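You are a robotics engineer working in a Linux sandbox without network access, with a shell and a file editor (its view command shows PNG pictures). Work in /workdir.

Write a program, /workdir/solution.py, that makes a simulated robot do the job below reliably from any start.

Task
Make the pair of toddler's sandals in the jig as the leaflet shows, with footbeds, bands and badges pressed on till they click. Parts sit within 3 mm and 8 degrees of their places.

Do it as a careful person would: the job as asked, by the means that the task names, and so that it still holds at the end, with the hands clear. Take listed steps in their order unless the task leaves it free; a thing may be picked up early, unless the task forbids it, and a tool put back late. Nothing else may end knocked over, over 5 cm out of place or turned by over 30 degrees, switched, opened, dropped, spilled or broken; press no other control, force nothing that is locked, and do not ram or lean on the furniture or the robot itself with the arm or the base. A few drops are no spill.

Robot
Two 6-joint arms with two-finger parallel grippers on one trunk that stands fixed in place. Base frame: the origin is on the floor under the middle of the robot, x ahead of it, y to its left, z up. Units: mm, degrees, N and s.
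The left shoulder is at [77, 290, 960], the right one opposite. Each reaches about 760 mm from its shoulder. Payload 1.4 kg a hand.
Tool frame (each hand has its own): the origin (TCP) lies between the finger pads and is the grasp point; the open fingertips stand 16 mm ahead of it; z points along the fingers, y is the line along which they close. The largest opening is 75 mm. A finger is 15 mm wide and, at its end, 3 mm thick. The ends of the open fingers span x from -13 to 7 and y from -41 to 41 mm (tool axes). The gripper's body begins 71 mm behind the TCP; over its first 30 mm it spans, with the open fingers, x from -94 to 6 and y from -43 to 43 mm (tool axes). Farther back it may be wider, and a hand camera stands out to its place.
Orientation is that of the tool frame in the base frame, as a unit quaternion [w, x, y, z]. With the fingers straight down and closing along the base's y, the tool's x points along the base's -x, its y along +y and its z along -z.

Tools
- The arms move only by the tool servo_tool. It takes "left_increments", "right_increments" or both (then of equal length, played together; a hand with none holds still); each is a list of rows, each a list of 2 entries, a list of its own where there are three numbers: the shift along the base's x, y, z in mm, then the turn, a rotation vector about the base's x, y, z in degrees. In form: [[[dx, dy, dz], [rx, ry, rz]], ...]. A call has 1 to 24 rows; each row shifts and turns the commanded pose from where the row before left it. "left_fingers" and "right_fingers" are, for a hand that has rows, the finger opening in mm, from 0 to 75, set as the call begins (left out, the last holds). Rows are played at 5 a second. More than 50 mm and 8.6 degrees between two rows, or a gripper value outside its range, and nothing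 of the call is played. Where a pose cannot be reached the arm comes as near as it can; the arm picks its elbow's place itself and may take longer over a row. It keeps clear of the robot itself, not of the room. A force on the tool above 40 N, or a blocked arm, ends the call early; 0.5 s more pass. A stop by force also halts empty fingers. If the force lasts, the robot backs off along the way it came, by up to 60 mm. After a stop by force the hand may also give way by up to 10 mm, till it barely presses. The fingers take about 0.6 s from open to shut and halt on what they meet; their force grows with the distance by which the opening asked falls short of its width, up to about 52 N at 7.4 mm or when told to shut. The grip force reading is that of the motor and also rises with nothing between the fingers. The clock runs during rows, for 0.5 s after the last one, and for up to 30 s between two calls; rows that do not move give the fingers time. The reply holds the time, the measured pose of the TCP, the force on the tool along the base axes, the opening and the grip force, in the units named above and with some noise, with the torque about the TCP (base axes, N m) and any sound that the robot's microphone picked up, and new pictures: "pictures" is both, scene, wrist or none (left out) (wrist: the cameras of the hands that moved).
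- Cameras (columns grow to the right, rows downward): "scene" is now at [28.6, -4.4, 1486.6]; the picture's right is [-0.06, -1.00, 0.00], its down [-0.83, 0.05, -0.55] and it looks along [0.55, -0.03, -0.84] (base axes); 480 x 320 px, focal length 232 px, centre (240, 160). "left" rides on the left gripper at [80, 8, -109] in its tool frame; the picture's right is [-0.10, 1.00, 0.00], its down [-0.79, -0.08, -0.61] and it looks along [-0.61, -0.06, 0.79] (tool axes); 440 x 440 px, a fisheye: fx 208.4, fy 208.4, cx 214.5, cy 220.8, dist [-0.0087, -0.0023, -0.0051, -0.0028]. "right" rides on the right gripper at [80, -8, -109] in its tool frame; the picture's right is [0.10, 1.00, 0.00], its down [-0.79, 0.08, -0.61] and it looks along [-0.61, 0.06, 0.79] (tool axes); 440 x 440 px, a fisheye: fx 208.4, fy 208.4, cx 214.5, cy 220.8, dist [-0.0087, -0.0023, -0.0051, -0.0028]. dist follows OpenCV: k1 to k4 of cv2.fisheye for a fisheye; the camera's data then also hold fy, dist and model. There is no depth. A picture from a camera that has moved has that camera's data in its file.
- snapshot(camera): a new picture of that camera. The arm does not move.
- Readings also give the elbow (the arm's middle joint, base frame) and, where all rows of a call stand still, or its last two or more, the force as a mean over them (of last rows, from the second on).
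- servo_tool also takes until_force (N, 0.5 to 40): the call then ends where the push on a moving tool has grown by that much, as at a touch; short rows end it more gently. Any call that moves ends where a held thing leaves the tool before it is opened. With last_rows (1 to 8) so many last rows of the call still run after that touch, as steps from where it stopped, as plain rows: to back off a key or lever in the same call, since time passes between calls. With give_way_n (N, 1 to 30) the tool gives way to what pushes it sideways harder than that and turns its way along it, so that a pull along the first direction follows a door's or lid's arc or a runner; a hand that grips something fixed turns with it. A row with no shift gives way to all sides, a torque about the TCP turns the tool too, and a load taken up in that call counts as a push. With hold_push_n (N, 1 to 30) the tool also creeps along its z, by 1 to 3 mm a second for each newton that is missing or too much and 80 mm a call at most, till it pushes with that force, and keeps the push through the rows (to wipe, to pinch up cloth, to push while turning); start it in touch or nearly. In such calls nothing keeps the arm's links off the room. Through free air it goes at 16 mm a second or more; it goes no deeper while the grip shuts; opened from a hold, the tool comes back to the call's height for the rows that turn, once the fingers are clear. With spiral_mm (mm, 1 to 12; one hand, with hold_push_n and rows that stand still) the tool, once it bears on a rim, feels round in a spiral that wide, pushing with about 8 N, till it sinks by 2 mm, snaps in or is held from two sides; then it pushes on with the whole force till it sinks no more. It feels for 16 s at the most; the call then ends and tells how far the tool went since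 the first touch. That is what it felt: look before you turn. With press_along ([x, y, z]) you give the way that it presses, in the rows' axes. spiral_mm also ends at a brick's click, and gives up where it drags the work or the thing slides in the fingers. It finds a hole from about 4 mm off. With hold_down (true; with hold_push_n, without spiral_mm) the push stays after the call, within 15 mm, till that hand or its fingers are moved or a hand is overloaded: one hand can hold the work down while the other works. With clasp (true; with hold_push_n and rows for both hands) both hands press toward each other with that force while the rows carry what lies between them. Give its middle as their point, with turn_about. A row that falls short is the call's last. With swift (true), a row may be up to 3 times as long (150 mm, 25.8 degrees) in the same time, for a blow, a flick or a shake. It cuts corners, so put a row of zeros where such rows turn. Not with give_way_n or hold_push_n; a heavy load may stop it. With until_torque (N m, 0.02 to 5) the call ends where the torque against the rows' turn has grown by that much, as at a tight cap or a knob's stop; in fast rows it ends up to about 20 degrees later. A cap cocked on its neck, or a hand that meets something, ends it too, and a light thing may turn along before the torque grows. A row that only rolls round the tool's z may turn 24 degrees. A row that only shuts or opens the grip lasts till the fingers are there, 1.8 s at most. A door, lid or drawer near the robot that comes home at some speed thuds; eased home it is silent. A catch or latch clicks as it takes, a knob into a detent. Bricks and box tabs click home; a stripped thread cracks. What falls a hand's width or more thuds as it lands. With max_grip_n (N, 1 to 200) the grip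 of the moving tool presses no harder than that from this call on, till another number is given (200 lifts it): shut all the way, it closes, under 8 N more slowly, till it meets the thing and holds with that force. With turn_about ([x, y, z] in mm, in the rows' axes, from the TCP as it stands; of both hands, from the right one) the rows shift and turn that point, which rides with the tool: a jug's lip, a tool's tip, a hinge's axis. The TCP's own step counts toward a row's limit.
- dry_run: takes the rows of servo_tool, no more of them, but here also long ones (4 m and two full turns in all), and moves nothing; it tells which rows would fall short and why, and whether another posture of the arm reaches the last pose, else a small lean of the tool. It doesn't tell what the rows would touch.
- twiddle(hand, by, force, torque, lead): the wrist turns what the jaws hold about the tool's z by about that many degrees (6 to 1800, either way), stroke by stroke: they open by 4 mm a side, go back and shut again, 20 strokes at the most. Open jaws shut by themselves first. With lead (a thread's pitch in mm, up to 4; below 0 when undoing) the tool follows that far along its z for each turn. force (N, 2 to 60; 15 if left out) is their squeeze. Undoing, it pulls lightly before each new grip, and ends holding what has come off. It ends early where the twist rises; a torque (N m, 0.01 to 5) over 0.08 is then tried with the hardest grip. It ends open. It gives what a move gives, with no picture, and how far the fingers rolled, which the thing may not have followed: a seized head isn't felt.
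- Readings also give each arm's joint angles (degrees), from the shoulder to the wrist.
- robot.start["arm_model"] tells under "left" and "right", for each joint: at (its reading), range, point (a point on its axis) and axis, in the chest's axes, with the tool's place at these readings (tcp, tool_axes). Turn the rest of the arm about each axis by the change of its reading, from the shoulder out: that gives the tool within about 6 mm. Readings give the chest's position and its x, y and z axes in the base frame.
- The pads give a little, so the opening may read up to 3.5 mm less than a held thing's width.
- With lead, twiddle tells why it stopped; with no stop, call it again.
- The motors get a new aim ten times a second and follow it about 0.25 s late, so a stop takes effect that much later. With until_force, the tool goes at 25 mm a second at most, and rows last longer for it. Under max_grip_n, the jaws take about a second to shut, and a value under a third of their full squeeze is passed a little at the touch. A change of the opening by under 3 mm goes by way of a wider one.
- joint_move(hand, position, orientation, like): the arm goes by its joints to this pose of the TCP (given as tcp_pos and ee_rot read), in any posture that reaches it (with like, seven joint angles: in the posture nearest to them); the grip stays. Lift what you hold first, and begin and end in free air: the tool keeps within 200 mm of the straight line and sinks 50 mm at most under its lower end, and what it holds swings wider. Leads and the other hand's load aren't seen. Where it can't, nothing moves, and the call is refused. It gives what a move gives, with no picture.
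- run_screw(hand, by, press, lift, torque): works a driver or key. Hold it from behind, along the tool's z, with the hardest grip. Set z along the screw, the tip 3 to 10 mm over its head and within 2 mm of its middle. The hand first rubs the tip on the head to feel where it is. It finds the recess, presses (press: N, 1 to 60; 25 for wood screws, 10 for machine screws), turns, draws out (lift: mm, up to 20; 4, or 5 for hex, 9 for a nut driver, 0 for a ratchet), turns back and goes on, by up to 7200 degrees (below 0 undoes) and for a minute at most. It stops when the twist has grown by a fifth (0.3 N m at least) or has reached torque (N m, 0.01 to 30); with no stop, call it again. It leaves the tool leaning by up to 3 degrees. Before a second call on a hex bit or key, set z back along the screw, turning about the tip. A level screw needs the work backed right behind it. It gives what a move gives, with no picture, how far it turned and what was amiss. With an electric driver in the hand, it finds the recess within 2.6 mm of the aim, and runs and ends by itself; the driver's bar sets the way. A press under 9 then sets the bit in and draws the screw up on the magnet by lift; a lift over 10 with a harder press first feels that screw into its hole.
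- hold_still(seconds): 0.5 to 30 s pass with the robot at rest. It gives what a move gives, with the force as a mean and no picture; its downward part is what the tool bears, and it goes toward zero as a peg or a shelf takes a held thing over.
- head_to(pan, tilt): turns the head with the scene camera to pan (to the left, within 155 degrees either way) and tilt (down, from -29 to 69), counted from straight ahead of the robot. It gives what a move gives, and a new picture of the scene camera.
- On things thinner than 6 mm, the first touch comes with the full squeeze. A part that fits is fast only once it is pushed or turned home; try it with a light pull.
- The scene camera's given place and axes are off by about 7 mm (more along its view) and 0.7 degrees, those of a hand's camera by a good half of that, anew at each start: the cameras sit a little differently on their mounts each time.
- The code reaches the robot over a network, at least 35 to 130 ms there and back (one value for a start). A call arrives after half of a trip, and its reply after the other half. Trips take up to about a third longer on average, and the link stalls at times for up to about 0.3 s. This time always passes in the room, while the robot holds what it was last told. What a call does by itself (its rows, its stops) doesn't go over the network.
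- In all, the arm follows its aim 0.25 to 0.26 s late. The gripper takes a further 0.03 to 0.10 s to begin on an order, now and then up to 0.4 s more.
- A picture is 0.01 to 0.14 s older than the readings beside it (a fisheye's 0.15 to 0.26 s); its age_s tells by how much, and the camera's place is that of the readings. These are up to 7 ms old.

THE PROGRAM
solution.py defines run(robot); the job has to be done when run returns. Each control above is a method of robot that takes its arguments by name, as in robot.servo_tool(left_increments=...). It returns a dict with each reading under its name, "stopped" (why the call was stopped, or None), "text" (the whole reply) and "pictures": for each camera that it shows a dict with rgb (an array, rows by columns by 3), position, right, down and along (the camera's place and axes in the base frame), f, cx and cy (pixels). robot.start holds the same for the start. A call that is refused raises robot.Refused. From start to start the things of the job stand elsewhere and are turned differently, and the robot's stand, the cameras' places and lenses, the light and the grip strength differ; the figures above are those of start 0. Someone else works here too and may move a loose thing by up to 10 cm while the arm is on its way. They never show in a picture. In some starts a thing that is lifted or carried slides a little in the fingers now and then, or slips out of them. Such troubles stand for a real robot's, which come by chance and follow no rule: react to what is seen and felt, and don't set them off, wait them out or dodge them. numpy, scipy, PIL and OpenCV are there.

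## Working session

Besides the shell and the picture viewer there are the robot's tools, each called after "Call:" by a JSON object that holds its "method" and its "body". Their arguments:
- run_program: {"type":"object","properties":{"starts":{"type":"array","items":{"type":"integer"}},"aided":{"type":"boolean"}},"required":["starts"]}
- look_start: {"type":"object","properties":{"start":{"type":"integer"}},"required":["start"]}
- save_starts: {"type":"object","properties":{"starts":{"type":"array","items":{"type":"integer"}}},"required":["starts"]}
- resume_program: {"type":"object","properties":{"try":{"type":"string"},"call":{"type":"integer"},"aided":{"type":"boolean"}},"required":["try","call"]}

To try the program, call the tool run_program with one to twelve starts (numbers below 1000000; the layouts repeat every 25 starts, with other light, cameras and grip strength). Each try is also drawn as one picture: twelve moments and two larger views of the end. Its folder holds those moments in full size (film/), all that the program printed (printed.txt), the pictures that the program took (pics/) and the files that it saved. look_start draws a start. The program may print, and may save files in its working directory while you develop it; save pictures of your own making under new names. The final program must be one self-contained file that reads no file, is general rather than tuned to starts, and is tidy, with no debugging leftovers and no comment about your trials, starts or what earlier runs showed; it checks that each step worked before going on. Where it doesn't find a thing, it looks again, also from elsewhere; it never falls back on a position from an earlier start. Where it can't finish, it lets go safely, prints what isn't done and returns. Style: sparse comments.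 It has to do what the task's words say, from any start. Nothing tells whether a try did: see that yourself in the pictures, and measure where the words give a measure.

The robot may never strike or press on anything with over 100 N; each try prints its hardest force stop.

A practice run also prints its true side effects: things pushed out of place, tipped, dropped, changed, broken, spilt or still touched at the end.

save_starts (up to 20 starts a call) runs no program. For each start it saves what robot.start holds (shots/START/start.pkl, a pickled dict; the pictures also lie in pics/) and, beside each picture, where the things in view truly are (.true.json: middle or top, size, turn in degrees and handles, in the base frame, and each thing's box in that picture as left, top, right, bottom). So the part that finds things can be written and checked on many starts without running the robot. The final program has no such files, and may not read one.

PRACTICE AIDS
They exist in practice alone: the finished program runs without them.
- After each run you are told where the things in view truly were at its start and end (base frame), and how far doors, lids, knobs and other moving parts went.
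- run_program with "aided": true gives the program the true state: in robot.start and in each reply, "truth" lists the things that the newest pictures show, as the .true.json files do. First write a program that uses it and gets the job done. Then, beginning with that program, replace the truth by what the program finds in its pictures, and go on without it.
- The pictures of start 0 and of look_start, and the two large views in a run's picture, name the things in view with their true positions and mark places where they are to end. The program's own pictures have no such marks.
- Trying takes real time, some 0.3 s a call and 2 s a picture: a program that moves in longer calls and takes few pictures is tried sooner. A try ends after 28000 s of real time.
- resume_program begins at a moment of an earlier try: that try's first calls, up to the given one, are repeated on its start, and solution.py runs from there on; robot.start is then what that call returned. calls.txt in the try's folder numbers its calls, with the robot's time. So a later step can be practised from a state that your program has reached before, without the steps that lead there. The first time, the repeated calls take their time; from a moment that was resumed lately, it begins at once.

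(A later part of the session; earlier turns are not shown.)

```bash
cd /workdir; cat src/f_bench.py
```

```text
# ---------------------------------------------------------------- the bench

WALL = 540.0
BADGE_SPACING = 61.0
Sighting = collections.namedtuple('Sighting', 'score shape T weight')


class Bench:
    """What is known about the jig and the things around it, and the looking that tells it."""

    def __init__(self, robot):
        self.robot, self.belief = robot, Belief()
        self.arms = [Arm(robot, self.belief, name) for name in ('left', 'right')]
        self.pieces, self.fixed, self.obstacles, self.failures = [], [], {}, []
        self.vantages = itertools.cycle(((0, 0, 300), (40, -70, 260), (-30, 60, 240)))
        self.busy = self.jig = self.leaflet = None

    def park(self, arm):
        self.go(arm, arm.rest, width=75)

    def go(self, arm, T, **options):
        """Take the hand to T, round the leaflet; a load is carried low, a bare hand goes over everything."""
        load = put(arm.held.local(), arm.held.shape.samples[::4, :3]) if arm.held else np.zeros((0, 3))
        points = np.vstack([hand_points(round(arm.width) if arm.held else 75), load])
        things = self.things([arm.held]) + [(rim.shape, rim.pose()) for rim in self.fixed[1:]]
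        top = max([put(where, shape.corners)[:, 2].max() for shape, where in things] + [TABLE + 65])

        def rise(P):
            placed = put(P, points)
            if not arm.held:
                return max(top + 25 - placed[:, 2].min(), 0)
            under = relief[tuple(np.clip(np.int32(placed[:, :2].T / 5 + 200), 0, 399))]
            return 20 + arm.held.shape.radius / 10 + (under - placed[:, 2]).max()

        relief = np.full((400, 400), TABLE)
        for shape, where in things if arm.held else ():
            corners = put(where, shape.corners)
            mask = cv2.fillConvexPoly(np.zeros((400, 400), np.uint8), cv2.convexHull(np.int32(corners[:, 1::-1] / 5 + 200)), 1)
            relief = np.maximum(relief, cv2.dilate(mask, cv2.getStructuringElement(cv2.MORPH_ELLIPSE, (11, 11))) * corners[:, 2].max())
        arm.travel(T, rise, lambda P: self.inside(put(P, points)) > 15, **options)

    def inside(self, points):
        """How far the points keep from the wall and the leaflet."""
        if self.jig is None:
            return np.inf
        return min(WALL - put(inv(self.jig), points)[:, 1].max(), LEAFLET.distance(self.leaflet, points) - 6)

    def in_sight(self, arm, T, point):
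        """Whether the camera of a hand at T sees the point past the robot's own platform."""
        x, y, z = np.linspace(put(T, MOUNT[arm.side][:3, 3]), point, 16).T
        return not np.any((x < 166) & (np.abs(y) < 450) & (z < 850))

    def mishaps(self, arm, T):
        """How often things have lately gone wrong with the hand over that place, turned that way."""
        return sum(hand is arm and size(F[:2, 3] - T[:2, 3]) < 20 and size(gap(F, T)[3:]) < 6 for hand, F in self.failures)

    def use(self, arm):
        """Get the other arm out of the way."""
        if self.busy not in (None, arm):
            self.park(self.busy)
        self.busy = arm

    def find_jig(self):
        for pan in (None, 0, 25, -25):
            reply = self.robot.snapshot(camera='scene') if pan is None else self.robot.head_to(pan=pan, tilt=58)
            rgb = reply['pictures']['scene']['rgb'] + 1.0
            view = View(reply['pictures']['scene'], np.median(rgb / rgb.sum(axis=2, keepdims=True), axis=(0, 1)))
            score, T = self.match_plate(view, [], at(490, 0, TABLE), 450)
            if score > 0.7:
                return self.set_jig(T, view)
        raise Trouble('the jig is not in sight')

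    def match_plate(self, view, solids, near, within):
        found = [match_blob(view, blob, PLATE, EYE, TABLE, solids) for blob in view.blobs('wood') if blob.sum() > 600]
        found = [(score, at(*T[:3, 3], wrap(heading(T), 180))) for score, T in found]
        return max((item for item in found if size(gap(near, item[1]) * (1, 1, 0, 0, 0, within / 20)) < within),
                   key=lambda item: item[0], default=(0, EYE))

    def set_jig(self, T, view):
        self.jig = T
        self.fixed = [Part(self.belief, 'jig', PLATE, T)]
        self.fixed += [Part(self.belief, 'rim', rim_shape(side), T @ at(SEAT_X, side * SEAT_Y, PLATE_HEIGHT))
                       for side in (1, -1)]
        self.pieces = parts_list(self.belief, self.fixed[0])
        self.obstacles = {NEXT_JOB: T}
        for arm in self.arms:
            arm.pivot = T
        self.arms[0].rest = hand_pose((270, min(T[1, 3] + WALL - 130, 480), 1020), 10, 8)
        # The leaflet's stand is what hides the bench behind the jig.
        grid = np.mgrid[0:view.light.shape[1]:2, 0:view.light.shape[0]:2].reshape(2, -1).T
        x, y = put(inv(T), view.on_level(grid, TABLE))[:, :2].T
        grid = grid[(x > 120) & (x < 340) & (np.abs(y) < 330)]
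        rays, seen = view.rays(grid), view.like('table')[grid[:, 1], grid[:, 0]] < 0.5
        p = climb(lambda p: overlap(LEAFLET.blocks(T @ at(p[0], p[1], 0, p[2]), view.T[:3, 3], rays), seen),
                  np.array([255.0, 0, 0]), (2, 3, 0.6), (4,) * 7 + (2, 2, 2, 1, 1, 1))[1]
        self.leaflet = T @ at(p[0], p[1], 0, p[2])

    def viewpoint(self, arm, point, distance, swing, lean, roll=0.0):
        """A tool pose whose camera has the point in clear view, below the fingers."""
        back = np.array([0.24, 0, -0.97]) * distance - (80, 0, -109)
        return hand_pose(point, arm.bearing(point) + swing, lean, roll) @ pose(back)

    def calibrate(self, arm):
        """Learn the camera's mount from the fingers and the arm's errors from views of the jig."""
        self.use(arm)
        centre = put(self.jig, (-10, 0, PLATE_HEIGHT))
        views = [self.viewpoint(arm, centre, *choice) for choice in itertools.product(
            (280, 240), (0, -35, 35, -70, 70), (5, 15, 25, 35, 45), (0, -12, 12))]
        views = [T for T in views if T[2, 3] > TABLE + 115 and self.room(T, 75, []) > 40]
        for k in range(6):
            ranked = sorted(views, key=lambda T: 8 * T[2, 2] - arm.doubt(T)) if k else views
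            self.go(arm, next(T for T in ranked if arm.reaches(T, 10)))
            view = arm.snapshot()
            if k < 2:
                track(arm, view, [], reaches=(12, 10, 8, 6, 4, 3, 2, 2), fingers=True)
            if k == 0:
                score, T = self.match_plate(view, arm.solids(), self.jig, 90)
                if score > 0.6:
                    self.belief.x[arm.stand] += gap(T, self.jig)
            track(arm, view, self.fixed[:1], self.fixed, reaches=(24, 18, 12, 8, 6, 4, 3, 2))
            track(arm, view, self.fixed[1:], fingers=k > 1)

    def known(self):
        return [piece for piece in self.pieces if piece.base is not None]

    def things(self, ignore):
        return [(p.shape, p.pose()) for p in self.known() + self.fixed[:1] if p not in ignore] + list(self.obstacles.items())

    def room(self, T, width, things):
        """How far a hand at T keeps from the wall, the leaflet, the bench and the things on it."""
        points = put(T, hand_points(round(width)))
        gaps = [self.inside(points), points[hand_points(round(width))[:, 2] < -30, 2].min() - TABLE]
        return min(gaps + [shape.distance(where, points) for shape, where in things
                           if size(put(where, shape.middle) - T[:3, 3]) < 170 + shape.radius])

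    def space(self, shape, T, things):
        """How far a shape that lies at T keeps from the things around it and from the bench's edges."""
        def outline(shape, T):
            return put(T, shape.samples[::3, :3]) * (1, 1, 0) + (0, 0, TABLE + 5)

        points = outline(shape, T)
        x, y, _ = put(inv(self.jig), points).T
        gaps = [self.inside(points), x.min() + 240, 510 - y.max()]
        for other, where in things:
            if size(put(where, other.middle) - T[:3, 3]) < other.radius + shape.radius + 50:
                gaps += [other.distance(where, points), shape.distance(T, outline(other, where))]
        return min(gaps)

    def look_at(self, point, distance, arm=None):
        """Bring a camera to where it sees the point well; returns that arm and the view."""
        near = sorted(self.arms, key=lambda a: abs(point[1] - 300 * a.side) - 150 * (a is self.busy))
        for arm in [arm] if arm else near:
            for farther, lean, swing in itertools.product((0, 50, 110), (8, 16, 24, 32, 40, 48), (0, -25, 25, -50, 50)):
                T = self.viewpoint(arm, point, distance + farther, swing, lean)
                if (arm.reaches(T, 8) and T[2, 3] > TABLE + 75 and self.in_sight(arm, T, point) and not self.mishaps(arm, T)
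                        and self.room(T, 75, self.things([])) > 20):
                    self.use(arm)
                    self.go(arm, T, width=75)
                    return arm, arm.snapshot()
        raise Trouble('no camera gets a view of that place')

    def on_bench(self, point):
        x, y, _ = put(inv(self.jig), point)
        return -260 < x < 300 and -610 < y < 530 and LEAFLET.distance(self.leaflet, [point]) > -5

    def sightings(self, arm, view, shapes, near=None, within=np.inf):
        """For each blob in the view that no known piece explains, the shapes that it may be."""
        found, solids, eye = [], arm.solids(), view.T[:3, 3]
        for colour in sorted({shape.colour for shape in shapes}):
            known = [(p.shape, p.pose()) for p in self.known() if p.shape.colour == colour]
            for blob in view.blobs(colour):
                pixels = np.argwhere(blob)[:, ::-1]
                point = view.on_level(pixels.mean(axis=0), TABLE + 15)
                area = len(pixels) * (size(point - eye) / view.focal[0]) ** 2
                if not self.on_bench(point) or (near is not None and size(point[:2] - near[:2]) > within):
                    continue
                if hidden(eye, view.rays(pixels[::len(pixels) // 60 + 1]), np.inf, known).mean() > 0.3:
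                    continue
                for shape in shapes:
                    if shape.colour == colour and 0.2 < area / shape.radius ** 2 < 5:
                        score, T = match_blob(view, blob, shape, EYE, TABLE + shape.floor, solids)
                        rays = put(T, shape.corners) - eye
                        shown = np.mean(view.shows(view.project(eye + rays)) & ~hidden(eye, rays, 1, solids))
                        if score > 0.4:
                            found.append(Sighting(score, shape, T, shown ** 3 * (350 / size(T[:3, 3] - eye)) ** 2))
        return found

    def survey(self):
        """Look over the whole bench and give each missing piece the blob that fits it best."""
        found, wanted = [], [piece for piece in self.pieces if piece.base is None]
        dx, dy, distance = next(self.vantages)
        for y, x in ((380, -130), (380, 110), (170, 110), (130, -130), (-130, -130), (-170, 110), (-390, 110), (-390, -130)):
            arm, view = self.look_at(put(self.jig, (x + dx, y + dy, 0)), distance)
            found += self.sightings(arm, view, {piece.shape for piece in wanted})
        places = []
        for item in sorted(found, key=lambda item: -item.weight * item.score ** 6):
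            same = [place for place in places if place[0].shape.colour == item.shape.colour
                    and size(place[0].T[:2, 3] - item.T[:2, 3]) < 14 + 0.45 * item.shape.radius]
            same[0].append(item) if same else places.append([item])
        flowers = [place[0].T[:2, 3] for place in places if place[0].shape.colour == 'purple']
        offers = []
        for (k, place), piece in itertools.product(enumerate(places), wanted):
            items = [item for item in place if item.shape is piece.shape]
            if items:
                T = items[0].T
                weights = np.array([item.weight * item.score ** 4 for item in items])
                score = weights @ [item.score for item in items] / (weights.sum() + 0.02)
                if piece.shape.floor:
                    # The badges stand side by side in their holder.
                    score += 0.3 * any(abs(size(T[:2, 3] - flower) - BADGE_SPACING) < 9 for flower in flowers)
                offers.append((score + 2e-5 * piece.side * put(inv(self.jig), T[:3, 3])[1], k, piece, T))
        taken = set()
        for score, k, piece, T in sorted(offers, key=lambda offer: -offer[0]):
            if score > 0.45 and not {k, piece} & taken:
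                taken |= {k, piece}
                self.sight(piece, T)
                say('survey', piece.name, score, T[:3, 3], heading(T))
        badges = [piece.centre() for piece in self.known() if piece.shape.floor]
        if len(badges) == 2 and HOLDER not in self.obstacles:
            self.obstacles[HOLDER] = at(*np.mean(badges, axis=0)[:2], TABLE, heading(self.jig))

    def sight(self, piece, T):
        if piece.shape.floor:
            T = at(*T[:3, 3], heading(self.jig))
        piece.locate(T, (6, 6, 0.2, 0.1, 0.1, 8 * bool(piece.shape.period)))
        piece.ground = TABLE + (HOLDER.height if piece.shape.floor else 0)

    def resight(self, arm, view, piece):
        """Look for a missing piece near where it was."""
        found = self.sightings(arm, view, [piece.shape], piece.last_seen, 190)
        best = max(found, key=lambda item: item.score * item.weight ** 0.1, default=None)
        say('resight', piece.name, [(round(item.score, 2), round(item.weight, 2), item.T[:3, 3]) for item in found])
        if best and best.score > 0.56 and best.weight > 0.3:
            self.sight(piece, best.T)

    def find(self, piece):
        if piece.last_seen is not None:
            self.resight(*self.look_at(piece.last_seen, 280), piece)
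        if piece.base is None:
            self.survey()
        if piece.base is None:
            raise Trouble(f'the {piece.name} is not in sight')

    def tint(self, arm, view, piece):
        """How much of a piece the view shows, and how much of that has its colour."""
        points = put(piece.pose(), (piece.shape.samples[::2, :3] - piece.shape.middle) * 0.85 + piece.shape.middle)
        pixels, eye = view.project(points), view.T[:3, 3]
        solids = arm.solids() + [(p.shape, p.pose()) for p in self.known() if p is not piece]
        shown = view.shows(pixels) & ~hidden(eye, points - eye, 1, solids)
        return shown.mean(), sample(view.like(piece.shape.colour), pixels[shown]).mean() if shown.any() else 0.0

    def notice(self, arm, view):
        """Keep up with loose pieces that someone has moved."""
        for piece in [p for p in self.known() if not p.done and not p.holder and size(p.centre() - view.T[:3, 3]) < 300]:
            shown, tint = self.tint(arm, view, piece)
            if shown > 0.7 and tint < 0.08:
                say('gone', piece.name)
                piece.lose()
                self.resight(arm, view, piece)

    def tell_apart(self, arm, view, piece):
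        """Swap the places of two like-coloured pieces if this one is in truth the other."""
        for other in self.pieces:
            if other.shape.colour == piece.shape.colour and other is not piece and not other.done:
                here, piece.base = piece.base, None
                found = self.sightings(arm, view, [piece.shape, other.shape], here[:3, 3], 45)
                piece.base = here
                say('apart', piece.name, [(item.shape is piece.shape, round(item.score, 3)) for item in found])
                best = max(found, key=lambda item: item.score + 0.015 * (item.shape is piece.shape), default=None)
                if best and best.shape is other.shape and best.score > 0.75 and not piece.swapped:
                    piece.lose() if other.base is None else self.sight(piece, other.pose())
                    self.sight(other, best.T)
                    piece.swapped = True
                    raise Trouble(f'that is the {other.name}')

    def fitted(self, arm, view, piece):
        """The share of the piece's edges that the last fit found; none where its colour is missing."""
        return (piece.share or 0.0) * (self.tint(arm, view, piece)[1] > 0.15)

    def confirm(self, arm, view, piece):
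        """Fit a loose piece to the view, where it is believed to lie or else where its colour shows."""
        for least in (0.6 if piece.shape.small else 0.72, 0.5):
            saved = self.belief.save()
            parts = [piece] + self.fixed[:int(size(piece.centre()[:2] - self.jig[:2, 3]) < 260)]
            track(arm, view, parts, self.known() + self.fixed, (9, 6, 4, 3, 2, 2))
            say('confirm', piece.name, piece.share or 0, piece.centre(), 'tint', self.tint(arm, view, piece)[1])
            if self.fitted(arm, view, piece) > least:
                return
            self.belief.restore(saved)
            piece.lose()
            if least > 0.5:
                self.resight(arm, view, piece)
            if piece.base is None:
                raise Trouble(f'the {piece.name} is not where it was')

    def refit(self, arm, view, piece, sigma):
        """Fit a piece that may have slid up or down and shifted by about sigma."""
        others = [p for p in self.known() if p.done or not piece.holder]
        saved, back = self.belief.save(), (arm.tool() if piece.holder else EYE)[:3, :3].T
        up, right = np.r_[back @ UP, 0, 0, 0], np.r_[0, 0, 0, back @ view.T[:3, 0]]
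        # A piece that stays put in the hand looks the same each time, so only its first picture counts.
        seen = piece.share is not None
        track(arm, view, [piece], others, (3, 2, 2))
        share, extent = self.fitted(arm, view, piece), piece.extent
        best = share + 0.1, share, saved if seen else self.belief.save(), None
        for shift, pitch in itertools.product((0, -3.5, 3.5, -7, 7), (0,) if piece.shape.small else (0, -9, 9)):
            if best[0] > 0.9 + 0.1 * (shift == pitch == 0):
                break
            self.belief.restore(saved)
            # The outline of a small piece tells next to nothing of its distance and its tilt.
            noise = np.minimum(sigma, (0.7, 0.7, 0.7, 0.5, 0.5, 9)) if piece.shape.small else sigma
            self.belief.loosen(piece.cells, np.vstack([np.diag(noise), 2.5 * up]))
            self.belief.x[piece.cells] += up * shift + right * pitch
            track(arm, view, [piece], others, (7, 4, 3, 2))
            share = self.fitted(arm, view, piece)
            score = share * min(1, (piece.extent + 3) / (extent + 1))
            best = max(best, (score, share, self.belief.save(), (shift, pitch)), key=lambda fit: fit[0])
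        piece.share = best[1]
        self.belief.restore(best[2])
        say('refit', piece.name, best[1], best[3], self.belief.x[piece.cells])

    def examine(self, piece):
        arm, view = self.look_at(piece.centre(), 190)
        if not piece.shape.small:
            self.tell_apart(arm, view, piece)
        self.confirm(arm, view, piece)
        self.notice(arm, view)
```

```bash
cd /workdir; cat src/g_plan.py src/h_work.py
```

```text
# ---------------------------------------------------------------- planning

def awkwardness(point):
    """How far a place is from where either arm works best."""
    return abs(np.hypot(point[0] - 60, abs(point[1]) - 300) - 385)


class Planner(Bench):
    """Chooses arms, grasps and spots."""
    margin = 5.0

    def cost(self, arm, T, width, things, margin=None):
        """How awkward it is to have the hand at T; infinite where it cannot be there."""
        margin = margin or self.margin
        if size(T[:2, 3] - self.arms[arm.side > 0].rest[:2, 3]) < 260 + 2 * margin:
            return np.inf
        if not (arm.reaches(T, margin) and arm.reaches(lifted(T, 55), margin) and self.in_sight(arm, T, T[:3, 3])):
            return np.inf
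        room = self.room(T, width, things)
        if room < margin / 4 - 0.5:
            return np.inf
        q, span = arm.joints(T)
        return 6 / np.clip(room, 0.5, 12) + (q[5] / 110) ** 2 + max(span - 480, 0) / 30 + 1.5 * self.mishaps(arm, T)

    def cheapest(self, arm, piece, where, G, width, things, margin=None):
        """The least cost of holding the piece at a place with the tool at G, and the twin pose that has it."""
        return min(((self.cost(arm, where @ twin @ G, width, things, margin), twin) for twin in piece.shape.twins()),
                   key=lambda item: item[0])

    def around(self, piece):
        """What the hand must keep clear of at the piece."""
        things = self.things(piece.stack() if size(piece.pose()[:3, 3] - piece.goal()[:3, 3]) < 25 else [piece])
        return [thing for thing in things if thing[0] is not HOLDER or not piece.shape.floor]

    def holds(self, piece, where, things, choices=None):
        """The costs of the arms and grasps that can have the piece at a place."""
        costs = {(arm, grasp): self.cheapest(arm, piece, where, grasp.T, grasp.opening, things)[0] + grasp.cost
                 for arm, grasp in choices or itertools.product(self.arms, piece.grasps)}
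        return {choice: cost for choice, cost in costs.items() if cost < np.inf}

    def spots(self, piece):
        """Free places on the bench where the piece can lie, the handiest first."""
        here, things = piece.centre()[:2], self.things([piece])
        places = [here] + [put(self.jig, (x, y, 0))[:2] for x in range(-200, 161, 20) for y in range(-460, 461, 20)]
        places.sort(key=lambda p: size(p - here) / 4 + size(p - self.jig[:2, 3]) / 4 + awkwardness(p))
        for least, stride in ((16, 2), (8, 1)):
            for place, yaw in itertools.product(places[::stride], range(0, piece.shape.period or 1, 20)):
                spot = at(*place, TABLE, yaw) @ pose(-piece.shape.middle * (1, 1, 0))
                if awkwardness(place) < 170 and self.space(piece.shape, spot, things) > least:
                    yield spot

    def plan(self, piece):
        """An arm and a grasp for the piece, and a spot where it must be taken anew, if any."""
        takes = self.holds(piece, piece.pose(), self.around(piece))
        gives = self.holds(piece, piece.goal(), self.things(piece.stack()),
                           [(arm, grasp) for arm in self.arms for grasp in piece.grasps if grasp.final])
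        # The wrist yields when leaning fingers press down.
        gives = {choice: cost + max(choice[1].lean - 20, 0) / 4 for choice, cost in gives.items()}
        plans = [(takes[choice] + gives[choice], *choice, None) for choice in takes if choice in gives]
        loss = min([plan[0] for plan in plans], default=np.inf) - min(takes.values(), default=0) - min(gives.values(), default=0)
        # A badge cannot stand on the bench.
        if takes and gives and loss > 4.5 and not piece.shape.floor:
            choices = sorted(takes, key=takes.get)[:8] + sorted(gives, key=gives.get)[:5]
            for spot in self.spots(piece):
                costs = self.holds(piece, spot, self.things([piece]), choices)
                first = [(takes[choice] + costs[choice], *choice) for choice in costs if choice in takes]
                second = [gives[choice] + costs[choice] for choice in costs if choice in gives]
                if first and second:
                    cost, arm, grasp = min(first, key=lambda item: item[0])
                    plans.append((cost + min(second) + 3, arm, grasp, spot))
                if len(plans) > 8:
                    break
        return min(plans, key=lambda plan: plan[0], default=[None])[1:]

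    def pointing(self, point, things, way=STILL[:3], yaw=None):
        """The cost, arm and pose that put the shut fingertips on a point and draw them along a way."""
        best = np.inf, None, None
        for arm, lean, spin in itertools.product(self.arms, (8, 22, 35, 45, 52, 58, 63), (0, 90, -90)):
            for swing in (0, -45, 45, -90, 90) if yaw is None else [wrap(yaw - arm.bearing(point))]:
                penalty = lean / (25 if way.any() else 8) + abs(swing) / 60 + abs(spin) / 90
                if penalty < best[0]:
                    T = hand_pose(point, arm.bearing(point) + swing, lean) @ pose((0, 0, -TIP), (0, 0, spin))
                    T = lifted(T, point[2] - put(T, TIP_CORNERS)[:, 2].min())
                    cost = penalty + self.cost(arm, T, 0, things, 3)
                    for share in (1, 0.5):
                        cost += cost < best[0] and self.cost(arm, pose(way * share) @ T, 0, things, 9) / 2
                    best = min(best, (cost, arm, T), key=lambda item: item[0])
        return best

    def strokes(self, piece):
        """Points to hook the piece at, ways to draw it, where it ends then and the yaw that the hand needs."""
        things, start = self.things([piece]), piece.pose()
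        least = min(8, self.space(piece.shape, start, things) - 1)
        for (x, y, radius), side, turn in itertools.product(piece.hooks, range(0, 360, 20), (0, -30, 30)):
            ray = put(at(x, y, piece.shape.height - 5, side), lattice((radius, radius * 1.4 + 8, 12), (0, 0, 1), (0, 0, 1)))
            point = next((p for p in ray if not radius or piece.shape.distance(EYE, [p]) > 7), None)
            if point is None or turn and radius < 20:
                continue
            yaw, end = heading(start) + side + turn, start
            step = put(at(0, 0, 0, yaw), (-10, 0, 0))
            for count in range(1, 10 if radius else 13):
                end = dragged(end, point if radius else (x, y, 0), piece.shape.middle, piece.shape.radius / 2, step)
                if self.space(piece.shape, end, things) < least:
                    break
                if count % 3 == 0:
                    yield put(start, point), step * (count + 1.2), end, yaw if radius else None

    def plan_drag(self, piece):
        """An arm, its pose at the piece and a way that draw the piece to where a hand can take it."""
        things, choices = self.things([piece]), []
        for point, way, end, yaw in sorted(self.strokes(piece), key=lambda stroke: awkwardness(stroke[2][:2, 3])):
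            cost, arm, T = self.pointing(point, things, way, yaw)
            if arm:
                takes = self.holds(piece, end, things)
                ease = min(takes.values()) - min(len(takes), 8) if takes else 20
                choices.append((ease + awkwardness(end[:2, 3]) / 30 + cost / 2 + size(way) / 100, arm, T, way, end))
            if len(choices) > 25:
                break
        return min(choices, key=lambda choice: choice[0], default=[None])[1:]

    def plan_room(self, piece):
        """A neighbour that is in the piece's way, an arm and a grasp for it, and a spot to move it to."""
        loose = [p for p in self.known() if p is not piece and not p.done and not p.shape.floor]
        for other in sorted(loose, key=lambda p: size(p.centre() - piece.centre()) + p.shape.radius)[:7]:
            here, other.base = other.base, None
            plan = self.plan(piece)
            other.base = here
            takes = plan and self.holds(other, other.pose(), self.around(other))
            for spot in self.spots(other) if takes else ():
                if min(size(spot[:2, 3] - T[:2, 3]) for T in (piece.pose(), plan[2]) if T is not None) > 170:
                    costs = self.holds(other, spot, self.things([other]), takes)
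                    if costs and min(costs.values()) < 3:
                        return other, *min(costs, key=lambda choice: costs[choice] + takes[choice]), spot
        return None


# ---------------------------------------------------------------- the work

HOVER = 22.0
IN_HAND = (0.6, 0.25, 0.6, 0.5, 0.6, 0.5)
SLIDE = (2.5, 0.3, 2.5, 0.5, 4, 0.5)
SEATED = (0.5, 0.5, 0.4, 0.2, 0.2, 0.5)
ATTEMPTS = 18


class Worker(Planner):
    """Picks the pieces, sets them in their places and presses them home."""

    def clicks(self):
        return sum(arm.clicks for arm in self.arms)

    def approach(self, arm, piece, G, height, width):
        """Bring the hand over a loose piece and look that it is still there."""
        T = piece.pose() @ G
        self.use(arm)
        self.go(arm, lifted(T, height), width=width)
        view = arm.snapshot()
        if not piece.shape.small:
            self.tell_apart(arm, view, piece)
        self.check_place(arm, view, piece)
        self.notice(arm, view)
        if self.cost(arm, piece.pose() @ G, width, self.around(piece), 1) == np.inf:
            raise Trouble(f'the {piece.name} needs another grasp')

    def check_place(self, arm, view, piece):
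        before = piece.pose()
        self.confirm(arm, view, piece)
        # Of the poses that look alike, keep the one that the grasp was chosen for.
        piece.base = piece.base @ min(piece.shape.twins(), key=lambda twin: size(gap(before, piece.pose() @ twin)[3:]))
        moved = gap(before, piece.pose())
        if size(moved[:3]) > 20 or size(moved[3:]) > 20:
            raise Trouble(f'the {piece.name} has been moved')

    def pick(self, piece, arm, grasp):
        twin = self.cheapest(arm, piece, piece.pose(), grasp.T, grasp.opening, self.around(piece))[1]
        G, above = twin @ grasp.T, piece.shape.height - grasp.tips

        def sink(height):
            if arm.move(lifted(piece.pose() @ G, height), until_force=14):
                raise Trouble(f'the fingers met something beside the {piece.name}')

        self.approach(arm, piece, G, above + HOVER, grasp.opening)
        sink(above + 5)
        if piece.shape.small and piece.ground and grasp.lean < 47:
            # A picture tells little about how far off a small thing is, so the fingertips feel for the bench.
            if arm.feel_down(arm.tips() - piece.ground + 24):
                say('touch', arm.tips() - piece.ground)
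                if abs(arm.tips() - piece.ground) > 7:
                    raise Trouble(f'the fingers met something beside the {piece.name}')
                self.belief.measure(lambda x: arm.tips(x) - piece.ground, 0.35)
            self.check_place(arm, arm.snapshot(), piece)
        else:
            self.check_place(arm, arm.snapshot(), piece)
            arm.settle(lifted(piece.pose() @ G, above + 4), 1.2)
            sink(0)
        arm.settle(piece.pose() @ G, 0.9)
        arm.play([STILL], width=0)
        say('grip', arm.width, grasp.width, gap(arm.tool(), piece.pose() @ G))
        if not -5 < arm.width - grasp.width < grasp.excess:
            arm.play([STILL], width=grasp.opening)
            piece.lose()
            raise Trouble(f'the fingers missed the {piece.name}')
        # The pads centre the piece and square it up; it keeps its place along them.
        off = gap(pose(PINCH), inv(arm.tool()) @ piece.pose() @ G @ pose(PINCH)) * (1, 0, 1, 0, 1, 0)
        piece.locate(nudge(pose(PINCH), off) @ pose(-PINCH) @ inv(twin @ grasp.squared), IN_HAND, arm)
        arm.held, arm.holding, arm.grasp = piece, arm.width, piece.base
        arm.shift((0, 0, 22))
        self.check_hold(arm)

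    def check_hold(self, arm):
        piece = arm.held
        if piece and arm.width < arm.holding - 7:
            piece.lose()
            arm.held = None
            raise Trouble(f'the {piece.name} slipped out')

    def watch(self, arm, reaches=(5, 4, 3, 2, 2)):
        """Look at the held piece and at the work under it."""
        self.check_hold(arm)
        view = arm.snapshot()
        if arm.held:
            self.refit(arm, view, arm.held, SLIDE)
        parts = self.fixed + [p for p in self.pieces if p.done and not (p.shape.small or p.covered)]
        track(arm, view, parts, self.known(), reaches)
        say('watch', {p.name: p.share and round(float(p.share), 2) for p in parts}, self.belief.x[arm.local])
        return view

    def release(self, arm):
        piece = arm.held
        piece.locate(piece.pose(), (1.5, 1.5, 1.5, 2, 2, 2))
        arm.held = None
        arm.play([STILL], width=arm.width + 14)
        arm.shift((0, 0, put(piece.pose(), piece.shape.corners)[:, 2].max() + 16 - arm.tips()))

    def set_down(self, piece, spots):
        """Lay the held piece on the first of the spots that is free and within reach."""
        arm = piece.holder
        for spot in spots:
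            def cheapest():
                return self.cheapest(arm, piece, spot, inv(piece.local()), min(arm.width + 14, 75), self.things([piece]), 2)

            if cheapest()[0] == np.inf:
                continue
            where = spot @ cheapest()[1]
            self.go(arm, lifted(where, 25) @ inv(piece.local()))
            self.notice(arm, self.watch(arm))
            if self.space(piece.shape, where, self.things([piece])) > 5 and cheapest()[0] < np.inf:
                arm.move(lifted(where, 6) @ inv(piece.local()), until_force=14)
                self.check_hold(arm)
                arm.feel_down(32)
                self.release(arm)
                return self.sight(piece, at(*piece.pose()[:2, 3], TABLE, heading(piece.pose())))
        piece.locate(arm.grasp, IN_HAND, arm)
        raise Trouble(f'there is no free spot for the {piece.name}')

    def drag(self, piece, arm, T, way, end):
        G = inv(piece.pose()) @ T
        say('drag', piece.name, arm.name, way, end[:3, 3], heading(end), arm.joints(piece.pose() @ G)[0])
        self.approach(arm, piece, G, 34, 0)
        arm.settle(lifted(piece.pose() @ G, 12), 1.0)
        arm.feel_down(13)
        arm.shift(way - (0, 0, 2), pace=5, until_force=18)
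        say('dragged', arm.force, arm.tips())
        arm.shift((0, 0, 35))
        piece.lose()
        piece.last_seen = put(end, piece.shape.middle)

    def insert(self, piece):
        arm, clicks = piece.holder, self.clicks()

        def watch(*reaches):
            self.watch(arm, *reaches)
            if piece.share < 0.45:
                raise Trouble(f'the {piece.name} sits badly in the fingers')

        def cheapest():
            cost, twin = self.cheapest(arm, piece, piece.goal(), inv(piece.local()), min(arm.width + 14, 75),
                                       self.things(piece.stack()), 1)
            if cost == np.inf:
                raise Trouble(f'the {piece.name} cannot be put in as it is held')
            return twin

        def target(height):
            return lifted(piece.goal() @ twin, height) @ inv(piece.local())

        def proud():
            """How far its highest corner stands above where it belongs."""
            corners = piece.shape.corners
            return (put(piece.pose(), corners) - put(piece.goal() @ twin, corners))[:, 2].max()

        def entered():
            self.check_hold(arm)
            say('   miss', gap(piece.goal() @ twin, piece.pose()), proud(), arm.force, self.clicks() - clicks)
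            if not (piece.clicks or piece.shape.small):
                watch()
            if self.clicks() > clicks:
                return True
            return proud() < max(piece.entry - 4.5, 2.8 + 0.7 * attempt) and size(gap(piece.goal(), piece.pose())[:2]) < 3.5

        def fasten():
            for twist in (0, 2.5, -2.5)[:1 if piece.shape.small else 3]:
                if piece.clicks and self.clicks() <= clicks:
                    arm.push(16, [np.array([0, 0, 0, 0, 0, twist * k / 3]) for k in (1, 1, 1, -1, -1, -1)])
                    say('   pushed', gap(piece.goal() @ twin, piece.pose()), proud(), arm.force, self.clicks() - clicks)

        twin = cheapest()
        self.go(arm, target(piece.entry + HOVER))
        watch((9, 6, 4, 3, 2, 2))
        for _ in range(4):
            twin = cheapest()
            arm.move(target(piece.entry + 6), until_force=14)
            watch()
            shown = piece.support.share or 0
            for attempt in range(4):
                if attempt < 3:
                    arm.unload()
                    arm.settle(target(piece.entry + 3), 0.7, point=piece.local()[:3, 3])
                    say('   near', gap(piece.goal() @ twin, piece.pose()))
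                    arm.feel_down(proud() + 18, stray=2.5)
                else:
                    arm.push(9, [STILL], spiral_mm=3)
                if entered():
                    fasten()
                    return self.release(arm)
            arm.unload()
            arm.shift((0, 0, piece.entry + 8))
            watch()
            if shown > 0.6 and (piece.support.share or 0) < 0.3:
                # It sticks in its support and has lifted that along.
                say('STUCK')
                arm.feel_down(piece.entry + 26)
                return self.release(arm)
        raise Trouble(f'the {piece.name} does not go in')

    def inspect(self, arm, piece):
        """Whether the piece is seen to sit in its place."""
        for part in piece.stack()[1:-1]:
            self.belief.loosen(part.cells, (0.4, 0.4, 0.1, 0, 0, 0.25))
        piece.done = False
        view = self.watch(arm)
        piece.locate(piece.goal(), SEATED)
        self.refit(arm, view, piece, (2, 2, 2, 3, 3, 3 * bool(piece.shape.period)))
        off = size(put(piece.pose(), piece.shape.corners) - put(piece.goal(), piece.shape.corners)).max()
        say('inspect', piece.name, piece.share, off, gap(piece.goal(), piece.pose()))
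        piece.ground = None
        if piece.share < 0.5:
            piece.lose()
            raise Trouble(f'the {piece.name} is not in its place')
        return off < 3

    def press(self, piece):
        """Push a piece home with the shut fingertips."""
        clicks, things = self.clicks(), self.things(piece.stack())
        ways = sorted((self.pointing(put(piece.pose(), pad), things) for pad in piece.pads), key=lambda way: way[0])
        for arm, G in [(arm, inv(piece.pose()) @ T) for cost, arm, T in ways if cost < ways[0][0] + 2.5]:
            self.use(arm)
            self.go(arm, lifted(piece.pose() @ G, 20), width=0)
            self.watch(arm)
            arm.settle(lifted(piece.pose() @ G, 5), 1.0)
            arm.feel_down(28)
            for options in ({'force': 16}, {'force': 24}) if piece.clicks else ({'force': 6, 'spiral_mm': 2},):
                if self.clicks() == clicks:
                    arm.push(**options)
            say('pressed', piece.name, arm.joints(arm.tool())[0], arm.force, self.clicks() - clicks)
            arm.shift((0, 0, 40), width=0)
            arm.play([STILL], width=60)
            if self.clicks() > clicks or not piece.clicks:
                return

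    def fasten(self, last):
        """Press pieces again till each that should have clicked has, and none has come undone."""
        pieces = [p for p in self.pieces[::-1] if p.clicks and (p.done or p is last)]
        for piece in sorted(pieces, key=lambda p: p.side != last.side):
            if self.clicks() < len(pieces):
                self.press(piece)
        self.arms[0].clicks -= max(self.clicks() - len(pieces), 0)
        return self.clicks() == len(pieces)

    def fetch(self, piece):
        """Take the piece up, or make it easier to take."""
        if piece.base is None:
            self.find(piece)
        for self.margin in (5, 2.5, 1.2):
            plan = self.plan(piece)
            if not plan and self.margin == 5:
                self.examine(piece)
                plan = self.plan(piece)
            plan = (piece, *plan) if plan else self.plan_room(piece)
            if plan:
                piece, arm, grasp, spot = plan
                say('plan', piece.name, arm.name, grasp.lean, grasp.width, self.margin, spot is not None and (spot[:3, 3], heading(spot)))
                self.pick(piece, arm, grasp)
                return spot is None or self.set_down(piece, [spot])
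            stroke = self.plan_drag(piece)
            if stroke:
                return self.drag(piece, *stroke)
        raise Trouble(f'the {piece.name} is out of reach')

    def advance(self, piece):
        """Take the next step that brings the piece nearer to its place."""
        for arm in self.arms:
            if arm.held and not (arm.held is piece and piece.shape.floor):
                self.set_down(arm.held, self.spots(arm.held))
        if not piece.holder and not self.fetch(piece):
            return
        self.insert(piece)
        if piece.clicks:
            piece.locate(piece.goal(), SEATED)
            fast = self.fasten(piece)
            self.inspect(self.busy, piece)
        else:
            fast = self.inspect(self.busy, piece)
            if not fast and not piece.shape.small:
                self.press(piece)
                fast = self.inspect(self.busy, piece)
        piece.done = fast
        if fast and piece.shape.colour == 'blue':
            piece.support.covered = True

    def recover(self):
        """Get the hands off the work."""
        for arm in self.arms:
            try:
                self.check_hold(arm)
                if arm.tips() < TABLE + 80:
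                    arm.unload()
                    arm.shift((0, 0, 30))
            except Trouble as trouble:
                print(trouble)

    def persist(self, step, *details):
        """Take a step till it returns something true, getting clear after each trouble."""
        for _ in range(ATTEMPTS):
            try:
                if step(*details):
                    return
            except Trouble as trouble:
                print(trouble)
                self.failures += [(arm, arm.tool()) for arm in self.arms if arm is self.busy]
                self.recover()
        raise Trouble('that step keeps failing')

    def fit(self, piece):
        self.persist(lambda: self.advance(piece) or piece.done)
        self.failures.clear()

    def prepare(self):
        steps = [functools.partial(self.park, arm) for arm in self.arms] + [self.find_jig]
        steps += [functools.partial(step, arm) for step in (self.park, self.calibrate) for arm in self.arms[::-1]]
        for step in steps + [self.survey]:
            self.persist(lambda: step() or True)

    def finish(self):
        """Let go of whatever is still held and take both hands away."""
        self.recover()
        for arm in sorted(self.arms, key=lambda arm: arm is not self.busy):
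            for step in (lambda: arm.held and self.set_down(arm.held, self.spots(arm.held)),
                         lambda: arm.held and arm.feel_down(arm.tips() - TABLE + 20),
                         lambda: arm.held and self.release(arm), lambda: self.park(arm)):
                try:
                    step()
                except Trouble as trouble:
                    print(trouble)


def run(robot):
    worker = Worker(robot)
    try:
        worker.prepare()
        for piece in worker.pieces:
            worker.fit(piece)
    except (Trouble, robot.Refused) as trouble:
        print(trouble)
    worker.finish()
    left = [piece.name for piece in worker.pieces if not piece.done]
    print('Not fitted: ' + (', '.join(left) or 'everything') if left or not worker.pieces else 'Both sandals are made.')


def say(*words):
    print(*(round(float(w), 2) if isinstance(w, float) else w for w in words))
```

```bash
cd /workdir; cat exp.py sol_dev.py build.py ed.py lg.sh show.py calls.py resume.txt; cat t19.py dbg.py
```

```text
import sys; sys.path.insert(0,'/workdir')
from dbg import *
import traceback,contextlib,rec
def refresh(W):
    W.__dict__.setdefault('failures',[])
    for p in W.fixed:p.share=None
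    for p,q in zip(W.pieces,parts_list(Belief(),W.fixed[0])):
        for k,v in vars(q).items():
            if k in('shape','seat','entry','grasps','pads','hooks','clicks') or not hasattr(p,k):setattr(p,k,v)
def harness(body):
  def run(robot):
    r=Logged(robot)
    with open('out.txt','w',buffering=1) as f,contextlib.redirect_stdout(f):
      try:
        print('began',time.strftime('%H:%M:%S'),os.getcwd())
        rec.install(core,'cases.pk',lambda:r.n+r.base)
        if robot.start.get('time_s',1)>0:
            path=open('/workdir/resume.txt').read().strip();r.base=int(path[-8:-4]);W=load('/workdir/'+path,r);print('== checkpoint',r.base);refresh(W)
        else:
            W=Worker(r);W.prepare()
        body(W,r)
      except Exception:traceback.print_exc(file=f)
      finally:r.save();print('ended',time.strftime('%H:%M:%S'),'cpu',time.process_time())
  return run
import sys; sys.path.insert(0,'/workdir')
from exp import *
@harness
def run(W,r):
    try:
        for p in W.pieces:
            if not p.done:dump(W,r,p.name);W.fit(p)
    except Trouble as e:print('GAVE UP',e)
    dump(W,r,'end');W.finish()
import glob
open('/workdir/core.py','w').write(''.join(open(f).read() for f in sorted(glob.glob('/workdir/src/*.py'))))
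def sub(p,*pairs):
    p='/workdir/src/'+p;s=open(p).read()
    for a,b in zip(pairs[::2],pairs[1::2]):
        assert a in s,(p,a);s=s.replace(a,b)
    open(p,'w').write(s)
def between(p,a,b,new):
    p='/workdir/src/'+p;s=open(p).read();i=s.index(a);j=s.index(b,i) if b else len(s)
    open(p,'w').write(s[:i]+new+s[j:])
# lg.sh run_start [tail] : condensed log
grep -v -E "^(watch|refit|confirm|survey|apart|touch|grip|inspect|   #.*force$|   near|   miss|resight)" runs/${1/_/_start}/out.txt | cut -c1-${3:-150} | uniq -c | tail -${2:-12}
import sys,pickle,glob,cv2,numpy as np
from PIL import Image
# show.py run from to [cols] [zoom] [half]
from dbg import read_log
L,base=read_log(sys.argv[1])
a,b=int(sys.argv[2]),int(sys.argv[3]);cols,k,h=[float(x) for x in (sys.argv[4:]+['4','2','100'][len(sys.argv[4:]):])];h=int(h);cols=int(cols)
ims=[]
for i,(n,kw,r) in enumerate(L):
    if a<=i+base<=b and n in('snapshot','head_to') and i:
        for c,p in r['pictures'].items():
            im=p['rgb']
            if c!='scene':im=im[::-1,::-1][max(225-h,0):225+h,max(222-h,0):222+h]
            im=cv2.resize(np.ascontiguousarray(im),None,fx=k,fy=k,interpolation=cv2.INTER_CUBIC);cv2.putText(im,f'{i+base} {c[0]}',(4,18),0,.6,(255,255,0),2);ims.append(im)
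H=max(i.shape[0] for i in ims);Wd=max(i.shape[1] for i in ims)
W=np.zeros((H*((len(ims)+cols-1)//cols),Wd*min(cols,len(ims)),3),np.uint8)
for j,i in enumerate(ims): W[(j//cols)*H:(j//cols)*H+i.shape[0],(j%cols)*Wd:(j%cols)*Wd+i.shape[1]]=i
Image.fromarray(W).save('v/a.png')
import sys,glob
sys.path.insert(0,'/workdir')
from dbg import *
np.set_printoptions(precision=1,suppress=True,linewidth=220)
L,base=read_log(sys.argv[1])
for i in range(int(sys.argv[2]),int(sys.argv[3])+1):
    n,k,o=L[i-base]
    if n!='servo_tool':print(i,n);continue
    a='left' if 'left_increments' in k else 'right';R=np.array([r[0]+r[1] for r in k[a+'_increments']])
    print(i,a[0],len(R),R.sum(0),{x:y for x,y in k.items() if 'incr' not in x and x!='press_along'},'->',o[a+'_tcp_pos'],'q',np.array(o[a+'_joint angles'])[[0,1,3,4,5,6]],'F',o[a+'_force'],'w',o[a+'_width'],o.get('heard') or '',(o['stopped'] or '')[:18])
runs/019_start4/ck_0302.pkl
from dbg import *
from tab import things
run,ck,until=sys.argv[1],int(sys.argv[2]),int(sys.argv[3])
spy_truth(lambda:things(int(run.split('_')[1])%25))
show=[int(x) for x in sys.argv[4].split(',')] if len(sys.argv)>4 else []
replay(run,ck,until,show,*[int(x) for x in sys.argv[5:]])
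import sys,pickle,time
sys.path.insert(0,'/workdir')
import core
from core import *
from PIL import Image
np.set_printoptions(precision=2,suppress=True,linewidth=190)
def tile(ims,cols,out='/workdir/v/a.png'):
    h=max(i.shape[0] for i in ims);w=max(i.shape[1] for i in ims)
    W=np.zeros((h*((len(ims)+cols-1)//cols),w*min(cols,len(ims)),3),np.uint8)
    for k,i in enumerate(ims): W[(k//cols)*h:(k//cols)*h+i.shape[0],(k%cols)*w:(k%cols)*w+i.shape[1]]=i
    Image.fromarray(W).save(out)
def overlay(arm,view,parts,k=2,fingers=False,others=()):
    im=cv2.resize(np.uint8(np.clip(view.image,0,255)),None,fx=k,fy=k,interpolation=cv2.INTER_CUBIC)
    E=[(p.shape.colour,p.pose(),visible_edges(view,p.shape,p.pose(),arm.solids()+[(o.shape,o.pose()) for o in (*parts,*others) if o is not p and o.name!='jig'])) for p in parts]
    if fingers:E.append(('dark',arm.tool(),finger_edges(arm.width)))
    for c,T,(P,D,O,S,W) in E:
        if len(P)<2:continue
        uv,n=view.normals(put(T,P),D@T[:3,:3].T,O@T[:3,:3].T);d,f=view.seek_edges(uv,n,2,c,S)
        for u,nn,dd,ff in zip(uv,n,d,f):
            a=((u+.5)*k-.5)*8
            cv2.circle(im,tuple(np.int32(a)),7,(0,255,0) if ff else (255,0,255),-1,cv2.LINE_AA,3)
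            if ff and abs(dd)>.35:cv2.line(im,tuple(np.int32(a)),tuple(np.int32(a+nn*dd*k*8*3)),(255,0,0),1,cv2.LINE_AA,3)
    return im[::-1,::-1]
class Fake:
    def __init__(s,start):s.start=start
    def snapshot(s,camera):return s.start
class Logged:
    """wraps the robot, keeps every call"""
    def __init__(s,r):s.base=0;s.r=r;s.start=r.start;s.Refused=r.Refused;s.n=0;s.f=open('log.pk','wb');pickle.dump(('start',{},r.start),s.f)
    def __getattr__(s,n):
        def f(**k):
            o=getattr(s.r,n)(**k);s.n+=1;pickle.dump((n,k,o),s.f);s.f.flush()
            ex=[l for l in o['text'].split('\n') if not l.startswith(('left_','right_','time_s','chest','head pan','left joints allow','right joints allow','pictures','stops so'))]
            if ex and n!='snapshot':print("   #",s.n+s.base,*[e.replace('the force on the tool changed by as much as was asked','force').split('; the commanded')[0][:300] for e in ex])
            return o
        return f
    def save(s):s.f.close()
def truth_of(o):
    return {(t['name'],tuple(t['centre'])):t for t in o.get('truth',[])}
def report(B,start):
    sys.path.insert(0,'/workdir');from tab import things
    T=things(start%25);b=[t['centre'] for t in T if 'star' in t['name']][0];J=at(b[0]+176,b[1]+30.6,740)
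    for p in B.pieces:
        if p.base is None:print(p.name,'NOT FOUND');continue
        M=J@inv(B.jig)@p.pose();c=put(M,p.shape.middle);key=p.name.split()[-1]
        C=[t for t in T if key in t['name'] and (key!='band' or p.shape.colour in t['name'] and p.name.split()[1] in t['name']) and (key not in('sole','footbed') or p.name.split()[0] in t['name']) and (key!='badge' or p.name.split()[1] in t['name'])]
        if not C:print(p.name,c,'no truth');continue
        t=min(C,key=lambda t:size(c-t['centre']));print(f'{p.name:20s} {p.score:.2f}',c-t['centre'],round(wrap(heading(M)-t['yaw']-90,p.shape.period or 1),1))
class Replay:
    def __init__(s,L):s.L=L;s.start=L[0][2];s.i=0;s.Refused=RuntimeError
    def __getattr__(s,n):
        def f(**k):
            s.i+=1
            if s.i>=len(s.L):raise EOFError
            assert s.L[s.i][0]==n,(s.i,n,s.L[s.i][0]);return s.L[s.i][2]
        return f
import io,os,glob
def dump(W,r,tag):
    """checkpoint for resume_program"""
    class P(pickle.Pickler):
        def persistent_id(s,o):
            if o is r:return 'robot'
            for n in ('NEXT_JOB','PLATE','HOLDER','LEAFLET','MODULE','SQUEAKER','CUSHION','EYE'):
                if o is getattr(core,n):return n
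    n=r.n+r.base
    with open(f'ck_{n:04d}.pkl','wb') as f:P(f).dump(W)
    print(f'== checkpoint {n} {tag}')
def load(path,r):
    class U(pickle.Unpickler):
        def persistent_load(s,k):return r if k=='robot' else getattr(core,k)
    return U(open(path,'rb')).load()
def wire(view,items,k=4,half=70,centre=None):
    im=cv2.resize(np.uint8(np.clip(view.image,0,255)),None,fx=k,fy=k,interpolation=cv2.INTER_CUBIC)
    for P,c in items:
        for u in view.project(P):
            if np.all(np.abs(u)<1000):cv2.circle(im,tuple(np.int32(((u+.5)*k-.5)*8)),6,c,-1,cv2.LINE_AA,3)
    im=im[::-1,::-1];c=np.int32((439-view.project(centre))*k) if centre is not None else np.array([222,225])*k
    c=np.clip(c,half*k,(440-half)*k)
    return np.ascontiguousarray(im[c[1]-half*k:c[1]+half*k,c[0]-half*k:c[0]+half*k])
def scene_wire(W,arm,view,k=4,half=70):
    items=[(put(arm.tool(),finger_edges(arm.width)[0]),(0,255,255))]
    for p in W.known()+W.fixed:
        if size(p.centre()-arm.tool()[:3,3])<170:
            E=visible_edges(view,p.shape,p.pose(),arm.solids()+[(o.shape,o.pose()) for o in W.known() if o is not p])
            if len(E[0]):items.append((put(p.pose(),E[0]),(255,255,0) if p.holder else (255,0,255)))
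    return wire(view,items,k,half)
def read_log(run):
    import re
    d=glob.glob(f'/workdir/runs/{run}*' if '_' not in run else f'/workdir/runs/{run}'.replace('_','_start') if 'start' not in run else f'/workdir/runs/{run}')[0]
    if os.path.exists(d+'/log.pkl'):L=pickle.load(open(d+'/log.pkl','rb'))
    else:
        L=[];f=open(d+'/log.pk','rb')
        try:
            while 1:L.append(pickle.load(f))
        except (EOFError,pickle.UnpicklingError):pass
    read_log.dir=d
    return L,int(re.search(r'checkpoint (\d+)',open(d+'/out.txt').read())[1]) if L[0][2].get('time_s',1)>0 else 0
def replay(run,ck,until,show=(),k=4,half=70,cols=3,step=None):
    """re-run the present code on a log from a checkpoint; overlays at the listed calls"""
    import re
    L,base=read_log(run);d=read_log.dir
    ims=[];last={}
    class R(Replay):
        def __getattr__(s,n):
            f=Replay.__getattr__(s,n)
            def g(**kw):
                if s.i+base in show and last:
                    im=scene_wire(W,last['arm'],last['view'],k,half);cv2.putText(im,str(s.i+base),(4,18),0,.6,(255,255,0),2);ims.append(im)
                if s.i+base>=until:raise EOFError
                return f(**kw)
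            return g
    r=R(L);r.i=ck-base
    W=load(f'{d}/ck_{ck:04d}.pkl',r) if ck else Worker(r)
    snap=Arm.snapshot
    def spy(a):
        v=snap(a);last.update(arm=a,view=v);return v
    Arm.snapshot=spy
    try:
        if step:step(W)
        else:
            if not ck:W.prepare()
            for p in W.pieces:
                if not p.done:W.fit(p)
    except EOFError:pass
    finally:Arm.snapshot=snap
    if ims:tile(ims,cols)
    return W,last,L,base
def true_state(W,o,start_truth):
    """compare beliefs with the truth in a reply"""
    if not o.get('truth') or W.jig is None:return {}
    b=[t['centre'] for t in start_truth if 'star' in t['name']]
    if not b:return {}
    J=at(b[0][0]+176,b[0][1]+30.6,740)@inv(W.jig);out={}
    for p in W.known():
        key=p.name.split()[-1]
        C=[t for t in o['truth'] if key in t['name'] and (key!='band' or p.shape.colour in t['name'] and p.name.split()[1] in t['name']) and (key not in('sole','footbed') or p.name.split()[0] in t['name']) and (key!='badge' or p.name.split()[1] in t['name']) and (key!='module' or 'light' in t['name'])]
        if not C:continue
        M=J@p.pose();c=put(M,p.shape.middle);t=min(C,key=lambda t:size(c-t['centre']))
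        out[p]=f"err {np.round(c-t['centre'],1)} yaw {wrap(heading(M)-t['yaw']-90,p.shape.period or 1):.0f} tilt {np.degrees(np.arccos(min(M[2,2],1))):.0f}/{t['tilt']} z {t['centre'][2]:.0f}"
    return out
def spy_truth(get):
    """print the true error after each fit; get() gives the worker and the start's truth"""
    snap=Arm.snapshot;last={}
    def spy(a):
        r=a.robot;f=r.snapshot
        class R:
            def snapshot(s,**k):last['o']=f(**k);return last['o']
        a.robot=R()
        try:return snap(a)
        finally:a.robot=r
    Arm.snapshot=spy
    for name in('refit','confirm'):
        def wrapf(g):
            def h(W,arm,view,piece,*a,**k):
                try:return g(W,arm,view,piece,*a,**k)
                finally:
                    t=true_state(W,last['o'],get()).get(piece)
                    if t:print('      TRUE',t)
            return h
        setattr(Bench,name,wrapf(getattr(Bench,name)))
```

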